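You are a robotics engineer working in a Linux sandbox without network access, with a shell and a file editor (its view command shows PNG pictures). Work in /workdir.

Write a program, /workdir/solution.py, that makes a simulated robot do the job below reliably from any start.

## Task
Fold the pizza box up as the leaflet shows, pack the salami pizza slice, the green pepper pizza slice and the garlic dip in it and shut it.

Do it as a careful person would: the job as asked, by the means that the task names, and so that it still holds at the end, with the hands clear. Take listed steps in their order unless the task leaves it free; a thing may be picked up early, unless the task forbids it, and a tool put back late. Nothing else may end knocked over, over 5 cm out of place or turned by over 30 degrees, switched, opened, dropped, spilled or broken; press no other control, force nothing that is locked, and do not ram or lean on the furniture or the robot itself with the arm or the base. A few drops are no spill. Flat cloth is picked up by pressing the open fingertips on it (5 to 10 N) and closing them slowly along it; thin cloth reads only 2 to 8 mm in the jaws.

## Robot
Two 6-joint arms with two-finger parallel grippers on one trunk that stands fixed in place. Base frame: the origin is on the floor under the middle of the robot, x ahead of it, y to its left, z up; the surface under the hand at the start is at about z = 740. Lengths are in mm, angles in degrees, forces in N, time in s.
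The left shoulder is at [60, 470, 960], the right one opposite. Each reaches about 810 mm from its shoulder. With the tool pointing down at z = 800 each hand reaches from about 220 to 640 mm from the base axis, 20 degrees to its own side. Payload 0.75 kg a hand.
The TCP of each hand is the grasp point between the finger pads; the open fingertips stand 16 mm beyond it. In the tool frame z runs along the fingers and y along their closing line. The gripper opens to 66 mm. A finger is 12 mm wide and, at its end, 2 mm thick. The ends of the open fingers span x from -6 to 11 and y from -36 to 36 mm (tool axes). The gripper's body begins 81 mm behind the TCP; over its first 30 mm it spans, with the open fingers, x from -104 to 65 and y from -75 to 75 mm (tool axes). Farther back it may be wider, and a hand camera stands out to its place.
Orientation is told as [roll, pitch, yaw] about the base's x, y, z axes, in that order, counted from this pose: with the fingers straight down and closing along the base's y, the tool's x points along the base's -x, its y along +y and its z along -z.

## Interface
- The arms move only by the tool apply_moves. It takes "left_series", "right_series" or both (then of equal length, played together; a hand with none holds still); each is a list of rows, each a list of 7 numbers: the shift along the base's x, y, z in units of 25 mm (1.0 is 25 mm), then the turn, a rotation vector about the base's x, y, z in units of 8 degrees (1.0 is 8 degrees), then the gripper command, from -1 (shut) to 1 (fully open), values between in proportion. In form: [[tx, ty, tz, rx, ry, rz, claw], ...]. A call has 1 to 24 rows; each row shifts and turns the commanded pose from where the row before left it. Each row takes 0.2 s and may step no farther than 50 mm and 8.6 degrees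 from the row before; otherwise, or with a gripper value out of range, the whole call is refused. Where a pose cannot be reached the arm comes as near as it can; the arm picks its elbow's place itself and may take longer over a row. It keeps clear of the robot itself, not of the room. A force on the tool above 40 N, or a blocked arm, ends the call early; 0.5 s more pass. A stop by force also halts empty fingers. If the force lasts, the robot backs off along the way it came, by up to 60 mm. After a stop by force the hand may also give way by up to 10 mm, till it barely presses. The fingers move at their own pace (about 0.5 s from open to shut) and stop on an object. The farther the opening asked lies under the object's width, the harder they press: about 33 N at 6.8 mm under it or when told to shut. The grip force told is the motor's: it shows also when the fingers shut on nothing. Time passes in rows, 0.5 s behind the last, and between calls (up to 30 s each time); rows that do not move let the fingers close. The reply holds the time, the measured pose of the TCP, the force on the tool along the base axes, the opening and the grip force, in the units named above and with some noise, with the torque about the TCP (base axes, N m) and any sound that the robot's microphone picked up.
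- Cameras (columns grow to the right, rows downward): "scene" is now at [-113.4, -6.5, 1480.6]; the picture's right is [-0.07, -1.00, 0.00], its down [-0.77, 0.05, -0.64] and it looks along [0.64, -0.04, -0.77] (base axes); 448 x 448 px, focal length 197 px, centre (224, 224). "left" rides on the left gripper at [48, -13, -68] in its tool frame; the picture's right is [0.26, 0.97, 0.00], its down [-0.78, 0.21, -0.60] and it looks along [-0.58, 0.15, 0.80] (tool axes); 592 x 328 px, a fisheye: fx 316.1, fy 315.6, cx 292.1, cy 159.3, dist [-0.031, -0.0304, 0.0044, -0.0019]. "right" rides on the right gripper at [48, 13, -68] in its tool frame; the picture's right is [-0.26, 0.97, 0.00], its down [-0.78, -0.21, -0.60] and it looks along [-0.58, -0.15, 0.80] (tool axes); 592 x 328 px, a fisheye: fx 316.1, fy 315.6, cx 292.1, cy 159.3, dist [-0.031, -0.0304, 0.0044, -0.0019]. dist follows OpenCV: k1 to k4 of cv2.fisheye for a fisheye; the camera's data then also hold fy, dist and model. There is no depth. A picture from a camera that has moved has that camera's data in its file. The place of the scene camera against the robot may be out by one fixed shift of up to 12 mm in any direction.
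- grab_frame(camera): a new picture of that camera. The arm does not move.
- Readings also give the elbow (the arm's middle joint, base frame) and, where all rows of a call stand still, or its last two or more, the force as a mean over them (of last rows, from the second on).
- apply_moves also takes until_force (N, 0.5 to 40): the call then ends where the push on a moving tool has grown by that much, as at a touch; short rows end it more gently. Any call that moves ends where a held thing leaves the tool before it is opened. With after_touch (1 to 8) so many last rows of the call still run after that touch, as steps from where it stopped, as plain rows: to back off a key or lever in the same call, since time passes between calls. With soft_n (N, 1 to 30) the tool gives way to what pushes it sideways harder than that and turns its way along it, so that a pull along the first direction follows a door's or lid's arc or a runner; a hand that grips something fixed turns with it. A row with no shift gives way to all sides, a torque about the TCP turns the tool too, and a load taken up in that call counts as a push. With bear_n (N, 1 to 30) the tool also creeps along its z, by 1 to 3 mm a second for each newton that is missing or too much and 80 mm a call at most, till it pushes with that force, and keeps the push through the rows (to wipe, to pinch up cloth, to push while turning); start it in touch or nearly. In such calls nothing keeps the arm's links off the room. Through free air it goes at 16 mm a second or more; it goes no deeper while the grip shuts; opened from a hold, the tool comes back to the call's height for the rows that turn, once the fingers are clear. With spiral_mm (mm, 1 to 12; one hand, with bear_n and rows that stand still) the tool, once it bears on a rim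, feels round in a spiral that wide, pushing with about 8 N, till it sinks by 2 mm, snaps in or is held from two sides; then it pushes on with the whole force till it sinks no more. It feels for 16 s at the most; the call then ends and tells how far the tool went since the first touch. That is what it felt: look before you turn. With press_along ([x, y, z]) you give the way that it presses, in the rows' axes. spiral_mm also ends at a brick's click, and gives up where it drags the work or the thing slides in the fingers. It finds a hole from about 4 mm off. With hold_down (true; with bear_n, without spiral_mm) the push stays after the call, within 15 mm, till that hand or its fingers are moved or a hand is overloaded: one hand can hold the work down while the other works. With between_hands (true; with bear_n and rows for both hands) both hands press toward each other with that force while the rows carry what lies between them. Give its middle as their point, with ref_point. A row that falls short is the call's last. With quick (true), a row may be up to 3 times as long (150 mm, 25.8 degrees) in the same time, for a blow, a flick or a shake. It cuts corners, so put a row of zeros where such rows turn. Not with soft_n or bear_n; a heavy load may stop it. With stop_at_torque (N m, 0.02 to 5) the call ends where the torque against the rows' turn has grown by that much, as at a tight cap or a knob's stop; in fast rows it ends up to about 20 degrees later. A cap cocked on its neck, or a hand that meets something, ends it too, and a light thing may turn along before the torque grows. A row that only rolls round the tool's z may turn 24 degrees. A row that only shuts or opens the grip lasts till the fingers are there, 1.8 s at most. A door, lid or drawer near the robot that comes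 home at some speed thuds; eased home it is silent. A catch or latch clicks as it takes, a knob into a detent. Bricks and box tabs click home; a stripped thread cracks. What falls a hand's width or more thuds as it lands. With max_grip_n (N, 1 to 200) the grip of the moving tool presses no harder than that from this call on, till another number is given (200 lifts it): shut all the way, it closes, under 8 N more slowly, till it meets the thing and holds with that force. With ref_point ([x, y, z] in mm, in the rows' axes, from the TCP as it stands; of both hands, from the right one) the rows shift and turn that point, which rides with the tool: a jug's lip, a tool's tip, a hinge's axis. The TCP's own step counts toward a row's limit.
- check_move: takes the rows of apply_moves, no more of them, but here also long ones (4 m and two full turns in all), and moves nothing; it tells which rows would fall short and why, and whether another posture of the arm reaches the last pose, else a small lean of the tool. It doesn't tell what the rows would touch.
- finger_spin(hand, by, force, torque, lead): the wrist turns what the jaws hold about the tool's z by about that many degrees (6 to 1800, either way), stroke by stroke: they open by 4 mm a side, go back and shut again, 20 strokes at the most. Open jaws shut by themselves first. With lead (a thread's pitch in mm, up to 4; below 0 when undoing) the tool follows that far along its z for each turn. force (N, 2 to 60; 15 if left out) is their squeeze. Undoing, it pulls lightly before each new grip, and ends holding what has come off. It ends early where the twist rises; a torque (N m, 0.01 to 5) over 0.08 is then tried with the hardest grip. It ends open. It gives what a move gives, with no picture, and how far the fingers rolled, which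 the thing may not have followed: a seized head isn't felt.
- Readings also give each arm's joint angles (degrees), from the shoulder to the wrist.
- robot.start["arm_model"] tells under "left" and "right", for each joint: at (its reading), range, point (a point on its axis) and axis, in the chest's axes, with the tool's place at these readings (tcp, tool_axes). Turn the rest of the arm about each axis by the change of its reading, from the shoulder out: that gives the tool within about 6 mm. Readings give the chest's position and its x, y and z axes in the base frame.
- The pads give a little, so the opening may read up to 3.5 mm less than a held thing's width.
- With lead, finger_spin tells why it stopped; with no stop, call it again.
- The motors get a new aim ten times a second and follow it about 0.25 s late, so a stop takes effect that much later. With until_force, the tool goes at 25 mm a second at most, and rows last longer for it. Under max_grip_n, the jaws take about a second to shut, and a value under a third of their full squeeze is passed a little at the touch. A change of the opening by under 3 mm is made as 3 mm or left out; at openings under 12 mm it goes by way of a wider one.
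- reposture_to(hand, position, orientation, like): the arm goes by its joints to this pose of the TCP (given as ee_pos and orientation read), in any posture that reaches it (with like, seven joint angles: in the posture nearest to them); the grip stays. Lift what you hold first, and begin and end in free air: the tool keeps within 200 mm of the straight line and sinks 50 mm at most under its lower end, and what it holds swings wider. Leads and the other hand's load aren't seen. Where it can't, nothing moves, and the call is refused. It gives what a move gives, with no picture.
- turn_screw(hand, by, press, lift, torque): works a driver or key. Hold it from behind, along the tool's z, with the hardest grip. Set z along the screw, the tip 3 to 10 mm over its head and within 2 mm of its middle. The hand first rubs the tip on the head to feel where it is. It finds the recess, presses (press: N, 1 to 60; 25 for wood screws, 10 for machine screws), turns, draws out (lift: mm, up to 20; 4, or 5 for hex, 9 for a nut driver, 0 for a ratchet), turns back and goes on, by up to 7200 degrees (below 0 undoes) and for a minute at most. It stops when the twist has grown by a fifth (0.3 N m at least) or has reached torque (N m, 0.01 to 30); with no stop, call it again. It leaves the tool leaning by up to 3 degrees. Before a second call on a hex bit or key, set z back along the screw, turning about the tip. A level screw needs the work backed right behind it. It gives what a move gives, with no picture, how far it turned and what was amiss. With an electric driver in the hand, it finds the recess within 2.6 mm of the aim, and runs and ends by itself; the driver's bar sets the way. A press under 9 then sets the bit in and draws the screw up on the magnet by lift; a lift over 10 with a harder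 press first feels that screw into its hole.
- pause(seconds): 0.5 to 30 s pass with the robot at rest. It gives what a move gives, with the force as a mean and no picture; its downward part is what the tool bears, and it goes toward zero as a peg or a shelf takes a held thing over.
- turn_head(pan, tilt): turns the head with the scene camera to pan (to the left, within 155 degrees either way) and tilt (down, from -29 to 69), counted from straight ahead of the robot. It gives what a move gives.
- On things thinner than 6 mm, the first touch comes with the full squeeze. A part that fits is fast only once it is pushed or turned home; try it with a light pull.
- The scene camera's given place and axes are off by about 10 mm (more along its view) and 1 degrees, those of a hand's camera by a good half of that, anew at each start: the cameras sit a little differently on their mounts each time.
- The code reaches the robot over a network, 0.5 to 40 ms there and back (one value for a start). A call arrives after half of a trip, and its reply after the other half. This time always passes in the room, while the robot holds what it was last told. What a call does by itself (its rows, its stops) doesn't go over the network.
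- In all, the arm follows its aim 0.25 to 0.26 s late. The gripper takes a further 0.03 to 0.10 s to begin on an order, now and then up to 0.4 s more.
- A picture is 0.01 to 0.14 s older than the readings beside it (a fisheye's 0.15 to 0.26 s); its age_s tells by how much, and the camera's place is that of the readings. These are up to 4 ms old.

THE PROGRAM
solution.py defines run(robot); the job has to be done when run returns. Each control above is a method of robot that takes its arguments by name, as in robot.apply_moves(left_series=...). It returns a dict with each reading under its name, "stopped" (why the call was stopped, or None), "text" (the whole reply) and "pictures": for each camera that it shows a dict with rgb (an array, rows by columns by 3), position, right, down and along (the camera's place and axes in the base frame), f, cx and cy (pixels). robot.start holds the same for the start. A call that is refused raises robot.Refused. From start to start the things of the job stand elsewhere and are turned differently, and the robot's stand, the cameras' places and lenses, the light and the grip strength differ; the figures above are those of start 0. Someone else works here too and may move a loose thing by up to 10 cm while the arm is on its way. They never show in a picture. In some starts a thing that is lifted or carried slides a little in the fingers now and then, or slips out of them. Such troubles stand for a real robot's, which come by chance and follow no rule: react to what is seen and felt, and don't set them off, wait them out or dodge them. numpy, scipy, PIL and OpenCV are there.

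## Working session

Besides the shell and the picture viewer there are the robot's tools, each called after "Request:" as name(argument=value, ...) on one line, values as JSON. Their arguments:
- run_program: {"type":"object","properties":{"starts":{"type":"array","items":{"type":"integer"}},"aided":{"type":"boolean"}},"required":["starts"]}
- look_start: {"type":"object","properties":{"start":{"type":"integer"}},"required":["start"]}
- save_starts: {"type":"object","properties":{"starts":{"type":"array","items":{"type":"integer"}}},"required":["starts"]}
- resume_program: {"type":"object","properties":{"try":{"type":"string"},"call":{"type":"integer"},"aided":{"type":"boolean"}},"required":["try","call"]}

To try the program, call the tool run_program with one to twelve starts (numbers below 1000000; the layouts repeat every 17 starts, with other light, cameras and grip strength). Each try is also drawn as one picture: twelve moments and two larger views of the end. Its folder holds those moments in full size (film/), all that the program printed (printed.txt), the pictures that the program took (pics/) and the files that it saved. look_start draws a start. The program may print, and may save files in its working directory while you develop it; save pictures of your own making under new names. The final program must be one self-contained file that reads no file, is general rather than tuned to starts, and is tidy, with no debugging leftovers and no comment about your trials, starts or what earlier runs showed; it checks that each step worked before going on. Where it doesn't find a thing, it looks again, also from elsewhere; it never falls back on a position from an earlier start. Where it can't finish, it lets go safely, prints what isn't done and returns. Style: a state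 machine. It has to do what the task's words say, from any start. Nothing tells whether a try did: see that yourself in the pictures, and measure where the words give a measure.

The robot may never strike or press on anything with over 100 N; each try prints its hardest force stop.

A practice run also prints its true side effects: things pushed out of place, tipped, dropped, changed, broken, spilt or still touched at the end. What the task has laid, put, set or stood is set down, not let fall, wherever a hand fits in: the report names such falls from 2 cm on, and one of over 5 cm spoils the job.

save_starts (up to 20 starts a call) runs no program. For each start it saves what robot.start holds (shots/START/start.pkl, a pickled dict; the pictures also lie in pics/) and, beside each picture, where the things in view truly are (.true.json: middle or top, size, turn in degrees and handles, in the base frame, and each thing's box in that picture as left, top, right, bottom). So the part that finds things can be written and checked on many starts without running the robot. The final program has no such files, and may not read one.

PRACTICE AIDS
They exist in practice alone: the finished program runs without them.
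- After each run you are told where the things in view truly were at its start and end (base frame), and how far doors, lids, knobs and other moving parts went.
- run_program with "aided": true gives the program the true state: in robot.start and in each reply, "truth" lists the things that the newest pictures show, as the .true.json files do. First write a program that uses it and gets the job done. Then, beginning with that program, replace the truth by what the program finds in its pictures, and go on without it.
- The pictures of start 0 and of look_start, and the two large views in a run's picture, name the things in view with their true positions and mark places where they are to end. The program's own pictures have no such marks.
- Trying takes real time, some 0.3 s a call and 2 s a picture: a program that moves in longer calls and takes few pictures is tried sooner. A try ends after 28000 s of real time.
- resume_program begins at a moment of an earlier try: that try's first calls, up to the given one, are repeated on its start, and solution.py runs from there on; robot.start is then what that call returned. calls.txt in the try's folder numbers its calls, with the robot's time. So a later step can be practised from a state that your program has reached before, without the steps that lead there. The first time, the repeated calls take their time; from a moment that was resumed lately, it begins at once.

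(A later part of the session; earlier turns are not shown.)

```bash
cd /workdir && ls -la && wc -l src/*.py && cat src/j_job.py
```

```text
total 136
drwxr-xr-x   9 agent agent   4096 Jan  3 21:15 .
drwxr-xr-x  22 root  root    4096 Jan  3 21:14 ..
drwxr-xr-x   2 agent agent   4096 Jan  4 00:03 __pycache__
drwxr-xr-x   3 agent agent   4096 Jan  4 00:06 dev
drwxr-xr-x   2 agent agent   4096 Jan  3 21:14 pics
drwxr-xr-x 109 agent agent   4096 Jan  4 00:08 runs
drwxr-xr-x  19 agent agent   4096 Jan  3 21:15 shots
-rw-r--r--   1 agent agent 102142 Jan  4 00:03 solution.py
drwxr-xr-x   2 agent agent   4096 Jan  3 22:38 src
drwxr-xr-x   3 agent agent   4096 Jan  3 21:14 start0
  166 src/a_geom.py
   83 src/b_box.py
  290 src/c_est.py
  220 src/d_hand.py
  187 src/e_flap.py
  270 src/f_tray.py
  118 src/g_lid.py
  125 src/h_room.py
  150 src/i_food.py
  413 src/j_job.py
 2022 total


# ---------------------------------------------------------------- the job

EARS = ('front ear+', 'front ear-', 'back ear-', 'back ear+')
BASE_SPOT, LID_SPOT, LID_END = (0, 20), (0, 215), (0, 300)

# The angle that a crease should keep by itself and the least that will do; how far and how long it is pressed over.
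# Wings must clear the side walls, while the flap stays a little open: its spring is what holds the lid shut.
Fold = collections.namedtuple('Fold', 'goal least first most seconds')
SIDE_FOLD, WING_FOLD, FLAP_FOLD = Fold(82, 76, 141, 142, 30), Fold(88, 86, 150, 165, 8), Fold(80, 76, 139, 155, 4)


def one_of(crease, *angles, spread=8):
    return [{crease: (angle, spread)} for angle in angles]


def chain(creases, *states, spread=7):
    return [{crease: (angle, spread) for crease, angle in zip(creases, state)} for state in states]


ROLLED = chain(('front', 'top', 'inner'), (90, 80, 100), (50, 53, 55), (40, 40, 10), (20, 52, 58))


class Job:
    """A state machine: each state looks, acts, checks the outcome and returns the state to go on with."""

    def __init__(self, robot):
        self.robot, self.belief, self.room = robot, Belief(), None
        self.left, self.right = Hand(robot, self.belief, 'left'), Hand(robot, self.belief, 'right')
        self.left.partner, self.right.partner = self.right, self.left
        self.guesses, self.lost, self.foods = [{}], True, foods()
        self.state, self.visits, self.troubles = 'survey', collections.Counter(), collections.Counter()

    def run(self):
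        while self.state != 'done':
            self.visits[self.state] += 1
            if self.visits[self.state] > 9 or self.troubles[self.state] > 4:
                print('Not done: the step "%s" did not work, and what follows it is left.' % self.state)
                break
            try:
                if self.lost and self.state != 'survey':
                    self.find_again()
                self.state = getattr(self, self.state)()
            except Trouble as trouble:
                print('%s: %s' % (self.state, trouble))
                self.troubles[self.state] += 1
                self.withdraw()
        self.withdraw()

    # ------------------------------------------------------------ looking

    def vantage(self, hand, u, v, z=120, heading=None):
        point = self.belief.place(vec(u, v, z))
        return hand.vantage(point, -hand.homeward(point) if heading is None else self.belief.direction(vec(*heading, 0)))

    def glance(self, hand):
        """Fit the box to the hand's picture."""
        belief, view = self.belief, hand.picture()
        fit = belief.explain(view, hand.name, hand.joints(), self.guesses, self.room)
        self.note(hand, view, fit)
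        if fit.count < 10 or fit.share < 0.7:
            raise Trouble('the box does not look as it should')
        belief.accept(fit)
        belief.aim_camera(view, hand.name, hand.joints(), belief.x)
        hand.aim = hand.pose()
        if all(belief.spread(crease) < 0.75 * spread for crease, (_, spread) in self.guesses[0].items()):
            self.guesses = [{}]
        return view

    def look(self, hand, pose):
        """A glance from a pose, which is asked for anew if the box has moved."""
        for _ in range(3):
            self.go(hand, *pose())
            before, view = self.belief.x[36:38].copy(), self.glance(hand)
            if norm(self.belief.x[36:38] - before) < 20:
                break
        return view

    def peek(self, hand, *where, **heading):
        return self.look(hand, lambda: self.vantage(hand, *where, **heading))

    def scene(self):
        """A picture of the table with the hands out of the way; the head turns elsewhere after each failure."""
        self.park(self.left, self.right)
        pan, tilt = ((0, 55), (-18, 60), (18, 48))[sum(self.troubles.values()) % 3]
        self.robot.turn_head(pan=pan, tilt=tilt)
        return View(self.robot.grab_frame(camera='scene')['pictures']['scene'])

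    def locate(self, view):
        pose = self.room.find_box(view, self.belief) + np.r_[self.room.offset, 0]
        for index, value, spread in zip((36, 37, 38), pose, (14, 14, 3)):
            self.belief.assume(index, value, spread)
        return pose

    def find_again(self):
        self.locate(self.scene())
        self.peek(self.right, 0, 0, 150)
        self.lost = False

    def seek(self, food):
        """Look for a thing where it was seen last, or on the board, and then ever farther round that place."""
        middle = self.room.board + self.room.offset if food.pose is None else food.pose[:2]
        for step in sorted(itertools.product(range(-270, 271, 90), range(-440, 441, 110)), key=norm):
            x, y = middle + step
            pose = self.left.vantage(vec(max(x, 275), y + 90, TABLE + 130), vec(0, -1, 0))
            if x > 200 and self.room.inside(vec(x, y)) > 0 and self.left.ease([pose]) > 2:
                self.go(self.left, *pose)
                found = food.find(self.left.picture(), TABLE + 8)
                food.note(self.left, 'seek', found)
                if found is not None:
                    food.pose = found
                    return
        raise Trouble('the %s is not to be found' % food.name)

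    # ------------------------------------------------------------ moving the hands and the box

    def park(self, *hands):
        for hand in hands:
            point = vec(310, 560 * SIDE[hand.name], 940)
            if norm(hand.goal(TIP) - point) > 30:
                hand.move(*hand.leaning_out(hand.goal(TIP) - 15 * hand.aim[1][:, 2], hand.aim[1], TIP), at=TIP)
                hand.travel(point, DOWNWARD, width=66, height=130).run(True)

    def go(self, hand, point, R):
        """Take an empty hand to a pose; the other one makes way unless it holds the box down."""
        other = hand.partner
        if not other.force.any() and norm((other.goal(TIP) - point)[:2]) < 350:
            self.park(other)
        if hand.force.any():
            hand.move(hand.goal() + 25 * UP)
        hand.travel(point, R, width=66).run(True)

    def withdraw(self):
        """Let go of whatever is held and take both hands away."""
        self.lost = True
        for hand in (self.right, self.left):
            for _ in range(3):
                try:
                    hand.forget()
                    hand.move(width=min(66, hand.opening() + 12), rows=2).attempt()
                    self.park(hand)
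                    break
                except Trouble as trouble:
                    print('withdrawing: %s' % trouble)

    def hold(self, spot):
        if not self.left.presses_at(self.belief.place(vec(*spot, 3))):
            self.peek(self.left, 0, 320 if spot[1] > 100 else -60)
            pin(self.belief, self.left, spot, 26)

    def flat(self):
        return max(self.belief.angle('side+'), self.belief.angle('side-')) < 65

    def best_pose(self, need, usual):
        """The pose near a usual one that leaves the next step most reach and room (None: as it is), and its cost."""
        belief, now = self.belief, self.belief.x[36:39]
        card, flat, usual = belief.local(belief.edge_points())[::3], self.flat(), vec(*usual)

        def distance(pose):
            return norm(pose[:2] - usual[:2]) / 20 + (0 if flat else abs(wrap(pose[2] - usual[2])) / 8)

        def cost(pose):
            slack = self.room.slack(card, pose) - 10
            return distance(pose) + max(0, 10 - (min(slack, need(belief.variant(pose))) if slack > -20 else slack - 60))

        least, best = cost(now) - 5, None
        yaws = [now[2]] if flat else usual[2] + np.arange(-24, 25, 8)
        for pose in sorted((vec(usual[0] + dx, usual[1] + dy, yaw) for dx in range(-75, 136, 15)
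                            for dy in range(-120, 121, 20) for yaw in yaws), key=distance):
            if distance(pose) > least:
                break
            if (value := cost(pose)) < least:
                least, best = value, pose
        return best, least

    def arrange(self, need, *usual):
        for _ in range(4):
            goal, _ = self.best_pose(need, usual)
            if goal is None:
                return
            self.park(self.left)
            self.peek(self.right, 0, 0)
            if self.flat():
                drag(self.belief, self.right, goal)
            else:
                carry(self.belief, self.right, self.room.route(self.belief, goal))
            self.peek(self.right, 0, 0)

    def flap_need(self, name, spot):
        def need(belief):
            flap = Flap(belief, self.right, name)
            return min(flap.ease(), self.left.ease(pin_poses(belief, self.left, spot)),
                       self.room.inside(flap.place(flap.length + 8, 0)))
        return need

    def ears_need(self, belief):
        return min(self.left.ease(pin_poses(belief, self.left, LID_END)),
                   *[self.right.ease(ear_poses(belief, self.right, name, (0, 55, 110, 165))) for name in EARS])

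    def front_need(self, belief):
        front = Front(belief, self.left)
        return min(front.ease(front.upright) + 2, self.right.ease([front.holding_pose()]), self.left.ease([front_pose(belief)]),
                   *[self.room.inside(belief.place(vec(u, 0, 0))) + 20 for u in (-88, 88)])

    def lid_need(self, belief):
        lid = Lid(belief, self.right)
        slots = [(belief.place(food.slot + 70 * UP), DOWNWARD) for food in self.foods if not food.round]
        return min(lid.ease(), self.right.ease(lid.lifting()), self.left.ease([front_pose(belief)]), self.left.ease(slots) + 5)

    def crease(self, name, fold, spot, *usual):
        """Crack a flat flap, sweep it up and press it over, till it stays at the goal by itself."""
        def flap():
            return Flap(self.belief, self.right, name)

        out, presses, end = -40 if self.belief.angle(name) > 78 else 15, 0, fold.first
        for _ in range(14):
            if self.guesses == [{}]:
                self.arrange(self.flap_need(name, spot), *usual)
            self.hold(spot)
            self.look(self.right, lambda: flap().hover(out))
            angle, out = self.belief.angle(name), 15
            if angle >= (fold.goal if presses < 3 else fold.least) and self.belief.spread(name) < 5:
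                return
            if self.belief.spread(name) >= 5:
                out = -40
            elif self.best_pose(self.flap_need(name, spot), usual)[0] is not None:
                continue
            elif angle < 14:
                self.guesses = one_of(name, 28, 4)
                flap().crack()
            elif angle < 62:
                self.guesses = one_of(name, 70, 45, 22)
                flap().sweep(140)
            elif presses < 4:
                end = min(fold.most, end + (fold.goal + 3 - angle) / 0.7) if presses else end
                self.guesses, out, presses = one_of(name, fold.goal + 4, 70, 45), -40, presses + 1
                flap().press_over(end, fold.seconds)
            else:
                break
        raise Trouble('the %s does not stay up' % name)

    # ------------------------------------------------------------ the states

    def survey(self):
        view = self.scene()
        self.room = room = Room(view)
        pose = self.locate(view)
        room.mark_things(view, self.belief)
        for u, v, z, heading in ((0, 0, 170, (0.7, 0.7)), (0, -40, 120, (0.8, -0.6)), (20, 60, 110, (-0.2, 1))):
            self.peek(self.right, u, v, z, heading=heading)
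        room.offset, self.lost = self.belief.x[36:38] - pose[:2], False
        return 'fold_sides'

    def fold_sides(self):
        usual = (420, -285, 0)
        for name in sorted(('side+', 'side-'), key=lambda side: (side not in self.guesses[0],
                                                                 self.best_pose(self.flap_need(side, LID_SPOT), usual)[1])):
            if self.belief.angle(name) < SIDE_FOLD.least or name in self.guesses[0]:
                self.crease(name, SIDE_FOLD, LID_SPOT, *usual)
                for end in ('front ear', 'back ear'):
                    self.belief.expect(end + name[-1], -6, 5)
        return 'fold_ears'

    def fold_ears(self):
        for name in EARS:
            s, end = (1 if '+' in name else -1), (1 if 'back' in name else -1)
            for attempt in range(4):
                if self.belief.angle(name) > 86 and name not in self.guesses[0]:
                    break
                self.arrange(self.ears_need, 405, -295, 0)
                self.hold(LID_END)
                self.guesses = one_of(name, self.belief.angle(name), -35, spread=6)
                self.peek(self.right, s * -10, end * 70, 75, heading=(s * 0.8, end * 0.6))
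                self.guesses = one_of(name, self.belief.angle(name), 60, 92)
                fold_ear(self.belief, self.right, name, 160 + 2 * attempt, 8 + 7 * attempt)
                self.guesses = one_of(name, 92, 60, 0, spread=6)
                self.peek(self.right, s * -10, end * 70, 75, heading=(s * 0.8, end * 0.6))
                self.guesses = [{}]
            else:
                raise Trouble('the %s does not stay in' % name)
        return 'raise_front'

    def raise_front(self):
        belief, left, right = self.belief, self.left, self.right
        self.arrange(self.front_need, 375, -90, 173)
        self.peek(right, 0, -60)
        self.peek(left, 0, -240, 110, heading=(0, 1))
        front = Front(belief, left)
        self.guesses = chain(('front', 'top', 'inner'), (33, 33, 0), (0, 30, 0), (33, 0, 0), (0, 0, 0))
        front.scoop(right)
        front.hold_down(right)
        front.bend_top()
        right.move(right.goal() + 20 * UP).move(right.goal() + 60 * UP + 60 * front.inward).run(True)
        pin(belief, right, (0, 45), 24, 15)
        front.raise_wall()
        self.peek(left, 0, -220, 130, heading=(0, 1))
        return 'roll_front' if belief.angle('front') > 18 else 'raise_front'

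    def roll_front(self):
        belief, left = self.belief, self.left
        if not self.right.presses_at(belief.place(vec(0, 45, 3))):
            self.peek(self.right, 0, 0)
            pin(belief, self.right, (0, 45), 24, 15)
            self.peek(left, 0, -220, 130, heading=(0, 1))
        if belief.angle('front') > 75:
            return 'lock_front'
        self.guesses, left.clicks = ROLLED, 0
        front = Front(belief, left)
        if front.angles().sum() < 110:
            front.roll_over()
        else:
            front.roll_again()
        front.tuck()
        self.peek(left, 0, -170, 120, heading=(0, 1))
        return 'lock_front' if belief.angle('front') > 75 else 'roll_front'

    def lock_front(self):
        for u, force in ((0, 22), (35, 26), (-35, 26)):
            if self.left.clicks < 2 or u == 0:
                press_front(self.belief, self.left, force, u)
                self.left.move(self.left.goal() + 30 * UP, rows=2).run()
        if not self.left.clicks:
            self.guesses = ROLLED
            self.peek(self.left, 0, -170, 120, heading=(0, 1))
            return 'roll_front'
        for crease in ('front', 'top', 'inner', 'side+', 'side-', 'front ear+', 'front ear-'):
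            self.belief.expect(crease, 90, 1.5)
        self.guesses = [{}]
        self.park(self.left)
        return 'crease_lid'

    def crease_lid(self):
        for name, fold, usual in (('wing+', WING_FOLD, (430, -70, 180)), ('wing-', WING_FOLD, (420, -20, 173)),
                                  ('flap', FLAP_FOLD, (420, -40, 175))):
            if self.belief.angle(name) < fold.least or name in self.guesses[0]:
                self.crease(name, fold, BASE_SPOT, *usual)
        return 'raise_lid'

    def behind_lid(self):
        if self.guesses == [{}]:
            self.guesses = [{crease: (self.belief.angle(crease), 4) for crease in ('back', 'lid')}]
        self.peek(self.right, 0, 340, 170 + self.belief.angle('back'), heading=(0, -1))

    def steady_front(self):
        self.peek(self.left, 0, -150, heading=(0, 1))
        press_front(self.belief, self.left, 22)

    def raise_lid(self):
        lid = Lid(self.belief, self.right)
        if lid.angle() < 10:
            self.arrange(self.lid_need, 400, 20, 180)
        self.steady_front()
        self.behind_lid()
        lid = Lid(self.belief, self.right)
        if lid.angle() < 10:
            self.guesses = chain(('back', 'lid'), (14, 0), (0, 0), spread=4)
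            lid.lift()
        elif lid.angle() < 22:
            self.guesses = chain(('back', 'lid'), (32, 0), (30, 15), (14, 0))
            lid.get_under()
            lid.push(lid.angle(), 100)
            lid.push(100, 20).move(self.right.goal() - 50 * lid.forward).attempt()
        else:
            return 'pack'
        self.behind_lid()
        return 'pack' if lid.angle() >= 22 else 'raise_lid'

    def pack(self):
        belief, left = self.belief, self.left
        self.arrange(self.lid_need, 400, 20, 180)
        view = self.peek(left, 0, -110, 135, heading=(0, 1))
        for food in self.foods:
            pose = food.find(view, TABLE + 3)
            food.note(left, 'in box', pose)
            if pose is None or not food.lies_in(belief, view, pose):
                break
        else:
            return 'shut'
        self.seek(food)
        self.behind_lid()
        food.take(belief, left)
        try:
            pose = food.carry(belief, left)
            self.glance(self.right)
            food.put(belief, left, pose)
        except Trouble:
            food.put_back(left)
            raise
        return 'pack'

    def shut(self):
        belief, right = self.belief, self.right
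        if Lid(belief, right).angle() < 150:
            self.steady_front()
        self.behind_lid()
        lid = Lid(belief, right)
        self.guesses = [{'back': (88, 1.5), 'lid': (angle, 5)} for angle in (90, 74, 55)] + chain(('back', 'lid'), (55, 40), (40, 20))
        try:
            lid.get_under()
            if lid.angle() < 150:
                lid.tuck_wings()
                lid.tuck_flap(self.left)
            lid.press_home()
        finally:
            for crease, sprung_back in (('back', 50), ('lid', 40)):
                belief.expect(crease, sprung_back, 8)
        self.peek(right, 110, 20, 200, heading=(-1, 0))
        return 'done' if lid.angle() > 172 else 'shut'


def run(robot):
    Job(robot).run()
```

```bash
cd /workdir && cat src/f_tray.py
```

```text
# ---------------------------------------------------------------- ears and the front wall

def axes_from(fingers, closing):
    """Tool axes with the fingers pointing one way and closing along another."""
    closing = unit(closing - (closing @ fingers) * fingers)
    return np.column_stack([np.cross(closing, fingers), closing, fingers])


def facing(toward, lean):
    """Tool axes that lean away from a level direction, with the camera's side up and the jaws across it."""
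    R = axes_from(toward * sin(lean) - UP * cos(lean), np.cross(UP, toward))
    return R if R[:, 0] @ toward > 0 else R @ rot_z(180)


def either_way(hand, poses):
    """The poses, or the same with the hand turned round, whichever suits the arm better."""
    return max(poses, [(p, R @ rot_z(180)) for p, R in poses], key=hand.ease)


def pin_poses(belief, hand, spot, least=20):
    """The way down for a shut hand that leans toward its own shoulder."""
    point = belief.place(vec(*spot, 3))
    back = hand.homeward(point)
    leans = [axes_from(-UP * cos(lean) - back * sin(lean), np.cross(back, UP)) for lean in range(least, 41, 5)]
    return max(([(point + 75 * UP, R), (point, R)] for R in leans), key=lambda poses: min(11, hand.ease(poses)))


def pin(belief, hand, spot, force, least=20):
    """Press the card to the table."""
    point, R = pin_poses(belief, hand, spot, least)[-1]
    hand.travel(point + 8 * UP, R, width=0).settle(3)
    hand.move(point - UP, force=-3 * UP, rows=2).move(point, force=-force * UP, rows=2).run()


def ear_poses(belief, hand, name, angles):
    side, end = (1 if '+' in name else -1), (1 if 'back' in name else -1)
    poses = []
    for angle in angles:
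        R, origin = belief.panel(name, **{name: angle})
        poses.append((origin + R @ vec(side * 118, end * 123, 0), axes_from(-side * R[:, 0], R[:, 2])))
    return either_way(hand, poses)


def fold_ear(belief, hand, name, angle, hold):
    """Take an ear by its faces and turn it well past square, so that it springs back to square."""
    start = belief.angle(name)
    there, back = np.linspace(start, angle, int(abs(angle - start) / 8) + 2), np.linspace(angle, 0.58 * angle, 8)[1:]
    poses = ear_poses(belief, hand, name, np.r_[there, back])
    point, R = poses[0]
    hand.travel(point - 32 * R[:, 2], R, width=30).settle().move(point).settle()
    hand.move(width=0, rows=4).attempt(max_grip_n=CARD_GRIP)
    hand.note('ear')
    for point, R in poses[1:len(there)]:
        hand.move(point, R, turn=8.2)
    hand.attempt()
    hand.wait(hold)
    hand.note('turned')
    for point, R in poses[len(there):]:
        hand.move(point, R, turn=8.2)
    hand.move(width=22, rows=2).move(point - 32 * R[:, 2]).attempt()


def wall_grip(belief, hand, motion):
    """The hand's poses in that grip on a standing side wall with which it best follows a motion of the box.

    `motion` gives, for the wall on either side, the rotations and origins that the box is to go through.
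    The poses end where the arm can follow no farther.
    """
    options = []
    for name, s in (('side+', 1), ('side-', -1)):
        turn, origin = belief.panel(name)
        for v, lean, flip in itertools.product((0, -40, 40), (0, -20, 20), (0, 180)) if belief.angle(name) > 65 else ():
            spot = belief.local(origin + turn @ vec(s * 115, v, 0))
            held = rot_z(-belief.x[38]) @ axes_from(turn @ vec(-s * cos(lean), sin(lean), 0), turn[:, 2]) @ rot_z(flip)
            poses = [(place + R @ spot, R @ held) for R, place in motion(s)]
            margins = [min(25, margin) for margin in hand.margins(poses) if margin > 4]
            options.append((len(margins), margins[-1:], poses[:len(margins)]))
    return max(options, key=lambda option: option[:2])[2]


def take_wall(hand, poses):
    if len(poses) < 2:
        raise Trouble('no wall of the box is within reach')
    point, R = poses[0]
    hand.travel(point - 40 * R[:, 2], R, width=40, height=90).settle().move(point).settle()
    hand.move(width=0, rows=4).attempt(max_grip_n=CARD_GRIP)


def leave_wall(hand):
    hand.move(width=40, rows=3).move(hand.goal() - 50 * hand.aim[1][:, 2]).attempt()


def carry(belief, hand, way):
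    """Slide the box by a side wall along a way of poses, as far as one grip allows."""
    poses = wall_grip(belief, hand, lambda s: [(rot_z(yaw), vec(x, y, belief.x[39])) for x, y, yaw in way])
    take_wall(hand, poses)
    for point, R in poses[1:]:
        hand.move(point, R, turn=8)
    hand.move(rows=2).attempt()
    belief.x[36:39] = way[len(poses) - 1]
    belief.loosen(6, 3)
    leave_wall(hand)


def drag(belief, hand, goal):
    """Slide the flat blank to a place under the fingertips."""
    shift = np.r_[goal[:2] - belief.x[36:38], 0]
    ways = [pin_poses(belief, hand, spot, 0) for spot in ((0, 0), (40, 0), (-40, 0), (0, -50))]
    point, R = max(ways, key=lambda way: min(10, hand.ease(way + [(way[1][0] + shift, way[1][1])])))[1]
    hand.travel(point + 8 * UP, R, width=40).settle(3).move(point, force=-10 * UP, rows=3)
    hand.move(point + shift, force=-10 * UP + 4 * unit(shift), step=15).move(force=-10 * UP).move(hand.goal() + 70 * UP)
    belief.x[36:38] += 0.8 * shift[:2]
    belief.loosen(8 + norm(shift) / 12, 5)
    hand.run(True)


def tipping(belief, hand):
    """The hand's poses on a side wall with the blank flat, and with that side lifted."""
    def rolled(s):
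        turns = [rot_z(belief.x[38]) @ rot_y(-s * angle) for angle in (0, 10)]
        return [(R, belief.place(vec(-s * 105, 0, 0)) + R @ vec(s * 105, 0, 0)) for R in turns]
    return wall_grip(belief, hand, rolled)


class Front:
    """The moves of one hand on the front wall, its top strip and the inner wall."""

    LEAN = 33
    KEYS = [((-205, 2), LEAN), ((-205, 75), LEAN), ((-130, 40), LEAN), ((-110, 70), 28), ((-60, 53), 28), ((-75, 20), -8),
            ((-88, 70), 0)]

    def __init__(self, belief, hand):
        self.belief, self.hand = belief, hand
        self.inward = belief.direction(vec(0, 1, 0))
        options = [belief.direction(axes_from(vec(sin(lean), 0, -cos(lean)), vec(0, way, 0)))
                   for lean in (0, -8, 8, -16, 16, -24, 24) for way in (1, -1)]
        self.upright = max(options, key=lambda R: min(8, self.ease(R)))
        self.inner = np.sign(self.upright[:, 1] @ self.inward)

    def ease(self, upright):
        return self.hand.ease([(self.belief.place(vec(0, *spot)), rot(self.belief.direction(vec(outward, 0, 0))) @ upright)
                               for spot, outward in self.KEYS])

    def lean(self, outward):
        return rot(self.belief.direction(vec(outward, 0, 0))) @ self.upright

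    def touch(self, front, top, inner, lever, off=HALF_CARD):
        turn, origin = self.belief.panel('inner', front=front, top=top, inner=inner)
        return origin + turn @ vec(0, -147.5 - lever, -off)

    def push(self, inward, down):
        return inward * self.inward - down * UP

    def angles(self):
        return vec(*[self.belief.angle(name) for name in ('front', 'top', 'inner')])

    def bear(self, front, top, inner, lever, force, rows=1):
        """Put the outer finger under the plate at these angles; while the plate is flatter than the pad, its end rests on it."""
        slope = front + top + inner
        gap = (45.5 - lever) * math.tan(math.radians(max(0, 90 - self.LEAN - slope)))
        self.hand.move(self.touch(front, top, inner, lever, HALF_CARD + gap), rows=rows,
                       force=self.push(force * sin(slope), -force * cos(slope)))

    def holding_pose(self):
        return self.belief.place(vec(0, -110, 3)), facing(-self.inward, 35)

    def hold_down(self, helper):
        """The other hand reaches between the ears and presses the front wall to the table."""
        point, R = self.holding_pose()
        helper.travel(point + 12 * UP - 4 * self.inward, R, width=0, height=90).settle(3)
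        helper.move(point - UP, force=-3 * UP, rows=2).move(point, force=self.push(-4, 24), rows=2).run()

    def scoop(self, helper):
        """While the other hand tips the blank, the outer finger slips under the end of the inner wall."""
        hand = self.hand
        hand.travel(self.belief.place(vec(0, -208, 9)), self.lean(self.LEAN), at=fingertip(30, -self.inner), width=30).settle(3)
        poses = tipping(self.belief, helper)
        take_wall(helper, poses)
        helper.move(*poses[1], rows=3).run()
        hand.move(self.belief.place(vec(0, -204, 3))).settle().move(self.belief.place(vec(0, -186, 3)), rows=3)
        hand.move(self.belief.place(vec(0, -185, 7))).run()
        hand.note('under')
        helper.move(*poses[0], rows=3)
        leave_wall(helper)

    def bend_top(self):
        """The outer finger bends the plate up on the crease of the top strip, which has to give before the next one."""
        for top in (12, 18, 25, 33, 42, 52, 62):
            self.bear(0, top, min(12, top / 2), np.interp(top, (10, 60), (37, 26)), 7, rows=2)
        self.hand.run()
        self.hand.note('bent')
        for top in (45, 30, 18):
            self.bear(0, top, 0, 35, 0)
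        self.hand.run()

    def raise_wall(self):
        for front, top in ((2, 30), (8, 42), (16, 50), (27, 52), (38, 52), (50, 52), (62, 52), (74, 52), (84, 52)):
            self.bear(front, top, 8, 33, 4, rows=2 if front < 20 else 1)
            if front in (16, 50, 84):
                self.hand.run()
                self.hand.note('raise%d' % front)
        for front, top in ((68, 42), (52, 32), (36, 22)):
            self.bear(front, top, 0, 33, 0)
        self.hand.move(self.hand.goal() - 10 * self.inward).move(self.hand.goal() - 40 * self.hand.aim[1][:, 2]).run()

    def straddle(self, top, inner, lean, down, squeeze, lever=33):
        """The inner fingertip bears on the inner wall while the outer finger backs the front wall."""
        tip = self.touch(90, top, inner, lever)
        _, v, z = self.belief.local(tip)
        width = (v + 93) / cos(lean) if lean > 0 else (v + 93) * cos(lean) + (z - 50) * sin(lean)
        self.hand.move(tip, self.lean(lean), at=fingertip(width, self.inner), width=max(0, width - squeeze),
                       force=self.push(2, down), rows=2)

    def roll_over(self):
        """The inner finger rolls the inner wall over the ears and down; the outer one backs the front wall."""
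        hand, start = self.hand, self.angles()
        hand.travel(self.touch(*start, 32) - 22 * self.inward, self.lean(28), at=fingertip(48, self.inner), width=44,
                    height=110).settle()
        for front, top, inner, lean in ((45, 28, 2, 28), (58, 36, 4, 28), (70, 44, 6, 26), (80, 52, 8, 22),
                                        (85, 62, 10, 18), (87, 74, 11, 14), (88, 86, 12, 10)):
            push, slope = 2 + top / 14, front + top + inner
            hand.move(self.touch(front, top, inner + start[2], 30), self.lean(lean), rows=2,
                      force=self.push(push * sin(slope), -push * cos(slope)))
        hand.attempt(max_grip_n=200)
        hand.note('up')
        for inner, lean, down in ((20, 5, 11), (32, 0, 11), (43, -5, 9), (53, -8, 7)):
            self.straddle(97, inner, lean, down, 0)
        hand.attempt()
        hand.note('down')

    def roll_again(self):
        """A wall that has sprung open stays curled: the outer finger stands it up, the inner one comes down behind it."""
        def wall(angle):
            turn, origin = self.belief.panel('front', front=angle)
            return origin + turn @ vec(0, -128, -HALF_CARD)

        hand, (front, _, inner) = self.hand, self.angles()
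        hand.travel(wall(front) - 15 * self.inward, self.lean(38), at=fingertip(66, -self.inner), width=66, height=110).settle(3)
        for angle in np.linspace(front, 90, 6):
            hand.move(wall(angle), force=self.push(2, 0))
        hand.attempt(max_grip_n=200)
        hand.note('up')
        for top, lean, down in ((62, 25, 3), (74, 15, 7), (86, 4, 9), (97, -8, 7)):
            self.straddle(top, min(inner, 53), lean, down, 0)
        hand.attempt()
        hand.note('down')

    def tuck(self):
        """The jaws bring the inner wall home; if its tabs jam on the floor, they take it again lower down."""
        hand = self.hand
        for top, inner, lean, down in ((92, 68, -6, 2), (84, 82, -2, 0), (78, 94, 2, 0), (76, 104, 6, 0)):
            self.straddle(top, inner, lean, down, 9)
            hand.attempt()
            hand.note('in%d' % inner)
        for lever in (41, 43):
            if hand.opening() > 10:
                self.straddle(84, 86, -2, 0, -5)
                self.straddle(84, 86, -5, 0, -5, lever)
                for top, inner, lean in ((84, 86, -5), (78, 96, 1), (76, 104, 7)):
                    self.straddle(top, inner, lean, 0, 14, lever)
                    hand.attempt()
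                    hand.note('again%d' % inner)
        for lean, down in ((0, 8), (-8, 20)):
            self.straddle(90, 90, lean, down, 9)
            hand.attempt()
            hand.note('home')
        self.straddle(90, 90, 0, 0, 9)
        hand.move(at=TIP, width=30, rows=2).move(hand.goal() + 60 * UP).attempt()
```

```bash
cd /workdir && cat src/d_hand.py && cat dev/tl.sh dev/mk.sh && cat dev/aid.py
```

```text
# ---------------------------------------------------------------- moving a hand

PLAY = vec(0.26, 0.65, 0.4, 0.15, 0.2, 0.25)
STIFFNESS = vec(72, 290, 225, 115, 125, 30)
UNBORNE = vec(13.1, 4.6, 2.6)
NO_FORCE = np.zeros(3)


class Trouble(Exception):
    """A step did not go as it should."""


class Hand:
    """One arm. Moves are asked for where things truly are; joint errors, sag and play are made up for."""

    def __init__(self, robot, belief, name):
        self.robot, self.belief, self.name = robot, belief, name
        self.reply, self.queue, self.clicks, self.partner = robot.start, [], 0, None
        self.width = self.opening()
        self.restart()

    def restart(self):
        """Go on from a commanded pose that is the measured one."""
        told = self.joints() + self.give(self.joints(), TIP, NO_FORCE)
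        self.played = told, told, NO_FORCE
        self.forget()

    def forget(self):
        """Drop the rows that have not been played, and aim for where the hand is."""
        self.told, self.rest, self.force = self.played
        self.aim, self.at, self.queue = self.pose(), TIP, []

    def press_again(self, reply):
        """A stop leaves both arms where they stand, so a hand that was pressing has to do so anew."""
        point, R, at, force = self.goal(), self.aim[1], self.at, self.force
        self.reply = reply
        self.restart()
        if force.any():
            self.move(point, R, at=at, force=force, rows=2).attempt()

    def presses_at(self, point):
        return self.force.any() and norm(self.point(TIP) - point) < 25

    def reading(self, what):
        return self.reply[self.name + '_' + what]

    def opening(self):
        return self.reading('opening')

    def joints(self):
        rough = np.array(self.reading('joint angles'), float)[[0, 1, 3, 4, 5, 6]]
        q = inverse(self.name, np.array(self.reading('ee_pos'), float), from_rpy(self.reading('orientation')), rough)
        return q if q is not None and abs(q - rough).max() < 1 else rough

    def pose(self):
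        return forward(self.name, self.joints() + self.belief.joint_error(self.name))

    def point(self, at=None):
        p, R = self.pose()
        return p + R @ (self.at if at is None else at)

    def goal(self, at=None):
        return self.aim[0] + self.aim[1] @ (self.at if at is None else at)

    def solve(self, p, R):
        q = inverse(self.name, p, R, self.told)
        if q is None or (q < JOINT_LOW).any() or (q > JOINT_HIGH).any():
            self.forget()
            raise Trouble('the %s hand cannot reach %s' % (self.name, p.round()))
        return q

    def margins(self, poses):
        """How many degrees the joints have kept from their limits up to each pose; negative once they cannot follow."""
        least, last = 40.0, None
        for point, R in poses:
            p = point - R @ TIP
            q = inverse(self.name, p, R, (0, 0, 90, 0, 90, 0) if last is None else last)
            if q is None or (last is not None and abs(q - last).max() > 100):
                yield -50.0
                return
            least, last = min(least, *(q - JOINT_LOW), *(JOINT_HIGH - q), q[2] - 16, q[4] - 12, (p[0] - 245) / 2), q
            yield least

    def ease(self, poses):
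        return min(self.margins(poses))

    def homeward(self, point):
        return unit((shoulder(self.name) - point) * vec(1, 1, 0))

    def vantage(self, point, heading):
        """A pose of the fingertips at a point, from which the camera looks roughly along a level direction."""
        yaw, axis = bearing(heading), np.cross(UP, self.homeward(point))
        poses = [(point, rot(axis * lean) @ rot_z(yaw + turn) @ DOWNWARD)
                 for turn in (0, -25, 25, -50, 50) for lean in (0, 10, 20, 30, 40)]
        return max(poses, key=lambda pose: min(10, self.ease([pose])))

    def give(self, q, at, force):
        """How far the soft joints must be commanded past q to bear the arm and to push with this force."""
        def work(joints):
            elbow, wrist, p, R = links(self.name, joints)
            return ((p + R @ at) @ force + UNBORNE @ vec(elbow[2], wrist[2], p[2])) / 1000
        torque = (np.array([work(q + 0.1 * d) for d in np.eye(6)]) - work(q)) / math.radians(0.1)
        return np.degrees(torque / STIFFNESS)

    def add_row(self, q, width, force):
        self.aim, self.width, self.force = forward(self.name, q), width, force
        want = q - self.belief.joint_error(self.name) + self.give(q, self.at, force)
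        change = want - self.rest
        told = np.where(abs(change) > 0.04, want + PLAY * np.sign(change), self.told)
        told[2] = max(told[2], 13.0)
        (p0, R0), (p1, R1) = forward(self.name, self.told), forward(self.name, told)
        self.told, self.rest = told, np.clip(self.rest, told - PLAY, told + PLAY)
        row = np.r_[(p1 - p0) / 25, rotvec(R1 @ R0.T) / 8]
        parts = int(max(norm(row[:3]) / 1.95, norm(row[3:]) / 1.06)) + 1
        self.queue += [[float(v) for v in row / parts] + [float(np.clip(width / 33 - 1, -1, 1))]] * parts

    def move(self, point=None, R=None, at=None, width=None, force=NO_FORCE, rows=1, step=30.0, turn=6.0):
        """Queue a straight move of the tool point `at`."""
        self.at = self.at if at is None else at
        start, R0, width0, force0 = self.goal(), self.aim[1], self.width, self.force
        way = np.zeros(3) if point is None else point - start
        swing = np.zeros(3) if R is None else rotvec(R @ R0.T)
        width = width0 if width is None else width
        rows = max(rows, math.ceil(norm(way) / step), math.ceil(norm(swing) / turn))
        for t in np.arange(1, rows + 1) / rows:
            Rt = rot(swing * t) @ R0
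            self.add_row(self.solve(start + way * t - Rt @ self.at, Rt), width0 + (width - width0) * t,
                         force0 + (force - force0) * t)
        return self

    def swing(self, point, R, at=TIP, width=None):
        """Queue a move that is straight in the joints, but does not sag between its ends."""
        self.at, floor = at, min(self.goal(TIP)[2], (point + R @ (TIP - at))[2])
        q0, q1 = self.solve(*self.aim), self.solve(point - R @ at, R)
        (p0, R0), (p1, R1) = self.aim, forward(self.name, q1)
        rows = math.ceil(max(norm(p1 - p0) / 38, norm(rotvec(R1 @ R0.T)) / 7, abs(q1 - q0).max() / 8, 1))
        for t in np.arange(1, rows + 1) / rows:
            q = q0 + (q1 - q0) * t
            p, R = forward(self.name, q)
            sag = floor - (p + R @ TIP)[2]
            raised = inverse(self.name, p + sag * UP, R, q) if sag > 3 and q[4] > 20 else None
            self.add_row(q if raised is None else raised, self.width if width is None else width, NO_FORCE)
        return self

    def travel(self, point, R, at=TIP, width=None, height=75.0):
        """Queue a way to this pose that first rises over the table and the card near it, and comes down from above."""
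        card, way = self.belief.edge_points(), np.linspace(self.goal(TIP), point, 20)
        near = np.linalg.norm(card[:, None, :2] - way[:, :2], axis=2).min(1) < 190
        level = np.max(card[near, 2] + 20, initial=TABLE + height)
        if self.goal(TIP)[2] < level - 2:
            self.move(*self.leaning_out(np.r_[self.goal(TIP)[:2], level], self.aim[1], TIP), at=TIP)
        self.swing(*self.leaning_out(np.r_[point[:2], max(point[2], level)], R, at), at, width)
        return self.move(point, R) if point[2] < level else self

    def leaning_out(self, point, R, at):
        """A pose, with the tool leaning as far outward as the arm's length asks for."""
        axis = np.cross(UP, self.homeward(point))
        for lean in range(0, 41, 4):
            leaning = rot(axis * lean) @ R
            q = inverse(self.name, point - leaning @ at, leaning)
            if q is not None and q[2] > 15:
                return point, leaning
        return point, R

    def run(self, free=False, **options):
        """Play the queued rows. `free` says that they end clear of everything, so the drift can be measured."""
        rows, self.queue = self.queue, []
        for k in range(0, len(rows), 24):
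            try:
                self.reply = self.robot.apply_moves(**{self.name + '_series': rows[k:k + 24]}, **options)
            except self.robot.Refused as refusal:
                self.forget()
                raise Trouble(str(refusal))
            self.clicks += self.reply['text'].count('click')
            if self.reply['stopped']:
                self.restart()
                self.partner.press_again(self.reply)
                raise Trouble(self.reply['stopped'])
            if 'out of reach' in self.reply['text']:
                self.restart()
                raise Trouble('the %s hand fell short' % self.name)
        if free:
            q = self.joints()
            drift = q + self.give(q, TIP, NO_FORCE) - self.rest
            self.told, self.rest = self.told + drift, self.rest + drift
        self.played = self.told, self.rest, self.force
        return self

    def attempt(self, **options):
        """Like run, for moves whose outcome is looked at afterwards; a stop only ends them early."""
        try:
            self.run(**options)
        except Trouble:
            return False
        return True

    def wait(self, seconds):
        self.reply = self.robot.pause(seconds=seconds)

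    def settle(self, within=2.0):
        """Finish a move in free air close to its goal."""
        self.run()
        for _ in range(3):
            miss = self.point() - self.goal()
            if norm(miss) < within:
                break
            self.run(free=True).move().run()
            if norm(miss) > 7 and (self.point() - self.goal()) @ miss > 0.8 * miss @ miss:
                self.forget()
                raise Trouble('the %s hand is held up' % self.name)
        return self

    def picture(self):
        self.queue += [[0.0] * 6 + [float(np.clip(self.width / 33 - 1, -1, 1))]]
        self.run()
        view = View(self.robot.grab_frame(camera=self.name)['pictures'][self.name])
        if self.name not in self.belief.mounts:
            self.belief.mounts[self.name] = mount_from_fingers(self.name, view, self.opening())
        self.belief.aim_camera(view, self.name, self.joints(), self.belief.x)
        return view
#!/bin/bash
# tl.sh RUN PATTERN : log from the first line matching
sed -n "/$2/,\$p" /workdir/runs/${1/_/_start}/log.txt | sed -E 's/ (fr|to|in|si\+|si-|fe\+|fe-|be\+|be-)=(8[7-9]|9[0-3])//g; s/ z0\.[0-9]//' | cut -c1-${4:-150} | head -${3:-60}
#!/bin/bash
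cd /workdir; cat src/*.py dev/aid.py "$@" > solution.py; python3 -m py_compile solution.py && echo built

import pickle, traceback, time
np.set_printoptions(precision=1,suppress=True,linewidth=220)
NAMES={'right side':'side+','left side':'side-','right front ear':'front ear+','left front ear':'front ear-','right back ear':'back ear+','left back ear':'back ear-','front wall':'front','wall top':'top','inner wall':'inner','back wall':'back','lid':'lid','right lid wing':'wing+','left lid wing':'wing-','lid flap':'flap'}
def ab(k): return ''.join(w[0] for w in k.split()[:-1])+(k.split()[-1][0] if ' ' in k else k[:2])+(k[-1] if k[-1] in '+-' else '')
_print=print; OUT=[]
def print(*a,**k):
    with open('log.txt','a') as f: _print(*a,**k,file=f)
class Logged:
    def __init__(s, robot):
        s._r = robot; s.start = robot.start; s.Refused = robot.Refused; s.log = [('start', {}, robot.start)]; s.T={}; s.now={}; s.n=0; s.clock=0; s._up(robot.start)
    def _up(s,r):
        t=r.get('truth'); t=(t['things'] if isinstance(t,dict) else t) or []; s.clock=r.get('clock',s.clock)
        s.now={NAMES.get(x['name'].replace('pizza box ',''),x['name']):x for x in t}; s.T.update(s.now)
    def __getattr__(s, name):
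        if name.startswith('__'): raise AttributeError(name)
        f = getattr(s._r, name)
        def g(**kw):
            try: r = f(**kw)
            except s.Refused as e: print('REFUSED',str(e)[:200]); raise
            s.n+=1
            for line in r['text'].splitlines():
                if line.startswith('heard'): print('#%d'%s.n,line)
            if r.get('stopped'): print('#%d STOP'%s.n,r['stopped'][:90])
            if 'out of reach' in r['text']: print('#%d SHORT'%s.n,r['text'][r['text'].index('out of reach'):][:120].replace('\n',' '))
            q={k:v for k,v in r.items() if k not in('text','truth')}; q['truth']={k:{a:b for a,b in v.items() if a in('centre','yaw','now')} for k,v in (s._up(r) or s.now).items()}
            if r.get('pictures'): q['pictures']={c:dict(p,rgb=cv2.imencode('.jpg',p['rgb'],[1,96,cv2.IMWRITE_JPEG_SAMPLING_FACTOR,0x111111])[1]) for c,p in r['pictures'].items()}
            q['n']=s.n; s.log.append((name, kw, q)); return r
        return g
    def ang(s,n): return s.T[n]['now'] if n in s.T else -99
    def state(s,only=None):
        b=s.now.get('pizza box')
        return ('%.0f,%.0f,%.0f y%.0f t%.0f '%(*b['centre'],b['yaw'],b.get('tilt',0)) if b else '')+' '.join('%s=%.0f'%(ab(k),s.now[k]['now']) for k in only or CREASES if k in s.now and abs(s.now[k]['now'])>1.5)
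    def save(s):
        with open('log.pkl', 'wb') as f: pickle.dump(s.log, f)
def _fnote(f,tag):
    A=f.hand; B=f.belief; w=A.opening(); r=A.robot
    loc=lambda s:B.local(A.point(fingertip(w,s)))-f.middle
    i,o=loc(-f.outer),loc(f.outer); F=np.array(A.reading('wrist_force'))
    print('  #%d %s %s i%.0f,%.0f o%.0f,%.0f F%.0f,%.0f w%.0f/%.0f a%.0f'%(r.n,f.name,tag,i@f.out,i[2],o@f.out,o[2],F[2],F@B.direction(f.out),w,A.reading('finger_force'),r.ang(f.name)))
Flap.note=_fnote
def _hnote(H,tag):
    B=H.belief; F=np.array(H.reading('wrist_force'))@rot_z(B.x[38])
    print('  #%d'%H.robot.n,tag,'p%.0f,%.0f,%.0f'%tuple(B.local(H.point())),'F%.0f,%.0f,%.0f'%tuple(F),'w%.0f/%.0f'%(H.opening(),H.reading('finger_force')),H.robot.state())
Hand.note=_hnote
def _jnote(J,H,view,fit):
    r=J.robot; B=J.belief; b=r.now.get('pizza box'); r.log.append(('note',('belief',H.name,H.joints(),B.x.copy(),B.cov.copy(),dict(B.mounts),J.guesses),{}))
    d=fit.x[36:39]-vec(*b['centre'][:2],b['yaw']) if b else np.zeros(3); d[2]=wrap(d[2])
    show=[k for k,c in enumerate(CREASES) if c in J.guesses[0] or (c in r.now and abs(fit.x[40+k]-r.ang(c))>8)]
    print(' #%d look %s n%d %.2f s%.1f at %.0f,%.0f,%.0f off %.0f,%.0f,%.1f z%.1f'%(r.n,H.name[0],fit.count,fit.share,fit.surprise,*fit.x[36:39],*d,fit.x[39]-740),
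          ' '.join('%s=%.0f~%.0f(%.0f)'%(ab(CREASES[k]),fit.x[40+k],fit.cov[40+k,40+k]**.5,r.ang(CREASES[k])) for k in show))
Job.note=_jnote
def _dnote(f,H,tag,pose):
    r=H.robot; t=r.now.get(f.name); B=H.belief; o=''
    if t:
        c=vec(*t['centre'])+(0 if f.round else rot_z(t['yaw'])@vec(17.5,0,0)); c[2]=t['foot_top_z'][0]+f.height
        b=r.T['pizza box']; l=(c-vec(*b['centre']))@rot_z(b['yaw'])
        o='true uv %.0f,%.0f y%.0f foot %.0f tilt %.0f'%(l[0],l[1],wrap(t['yaw']-b['yaw']+90),t['foot_top_z'][0]-740,t['tilt'])
        if pose is not None: o+=' err %.0f,%.0f,%.1f,%.0f'%(*(pose[:3]-c),0 if f.round else wrap(pose[3]-t['yaw']))
    print('  #%d %s %s m%.2f tip z%.1f w%.0f/%.1f'%(r.n,f.name[:3],tag,f.match,H.point(TIP)[2]-740,H.opening(),H.reading('finger_force')),o)
Food.note=_dnote
import sys,types
_m=sys.modules['sol']=types.ModuleType('sol')
for _c in list(globals().values()):
    if isinstance(_c,type) and _c.__module__==Job.__module__ and _c is not Job: _c.__module__='sol'; setattr(_m,_c.__name__,_c)
for _c in (salami_pattern,pepper_pattern,dip_pattern): _c.__module__='sol'; setattr(_m,_c.__name__,_c)
Job.__module__='sol'; _m.Job=Job
def ckpt(J,name):
    r=J.robot; hs=(J.left,J.right); keep=[(h.robot,h.reply) for h in hs]; J.robot=None
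    for h in hs: h.robot=None; h.reply={k:v for k,v in h.reply.items() if k!='pictures'}
    try: pickle.dump((J,r.T,r.n),open('ck_%d.pkl'%r.n,'wb'))
    except Exception as e: print('NOCK',e)
    J.robot=r
    for h in hs: h.robot=r
    print('== %s CK %d t=%.0f'%(name,r.n,r.clock),r.state())
def load(r,path):
    J,T,r.n=pickle.load(open('/workdir/runs/'+path,'rb')); T.update(r.T); r.T=T; J.robot=r
    for h in (J.left,J.right): h.robot=r
    return J
UNTIL=None
class Enough(Exception): pass
def _wrap(name,is_state):
    f=getattr(Job,name)
    def g(J,*a,**k):
        if is_state and name==UNTIL: ckpt(J,name); raise Enough()
        ckpt(J,name+(' '+a[0] if a and isinstance(a[0],str) else '')); return f(J,*a,**k)
    setattr(Job,name,g)
for _n in ('survey','fold_sides','fold_ears','raise_front','roll_front','lock_front','crease_lid','raise_lid','pack','shut'): _wrap(_n,True)
_wrap('crease',False)
def main(r): Job(r).run()
def run(robot):
    r = Logged(robot); t=time.time()
    try: main(r)
    except Enough: pass
    except Exception: print(''.join(traceback.format_exc().splitlines(True)[-9:])); _print('CRASH')
    finally: print('END t=%.0f real=%.0f'%(r.clock,time.time()-t),r.state()); r.save()
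def resumed(r,*cks):
    """the checkpoint that matches the moment resumed from"""
    def miss(c):
        J=pickle.load(open('/workdir/runs/'+c,'rb'))[0]; q=max((J.left.reply,J.right.reply),key=lambda q:q['clock'])
        return sum(norm(np.array(q[h+'_ee_pos'])-r.start[h+'_ee_pos']) for h in SIDE)
    cks=['%s_start%s/ck_%s.pkl'%tuple(c.split('/')) for c in cks]; c=min(cks,key=miss); print('RESUME',c,'%.1f'%miss(c))
    J=load(r,c); J.left.partner,J.right.partner=J.right,J.left; J.foods=foods()
    for h in (J.left,J.right): h.reply=r.start; h.played=h.told,h.rest,h.force
    return J
```

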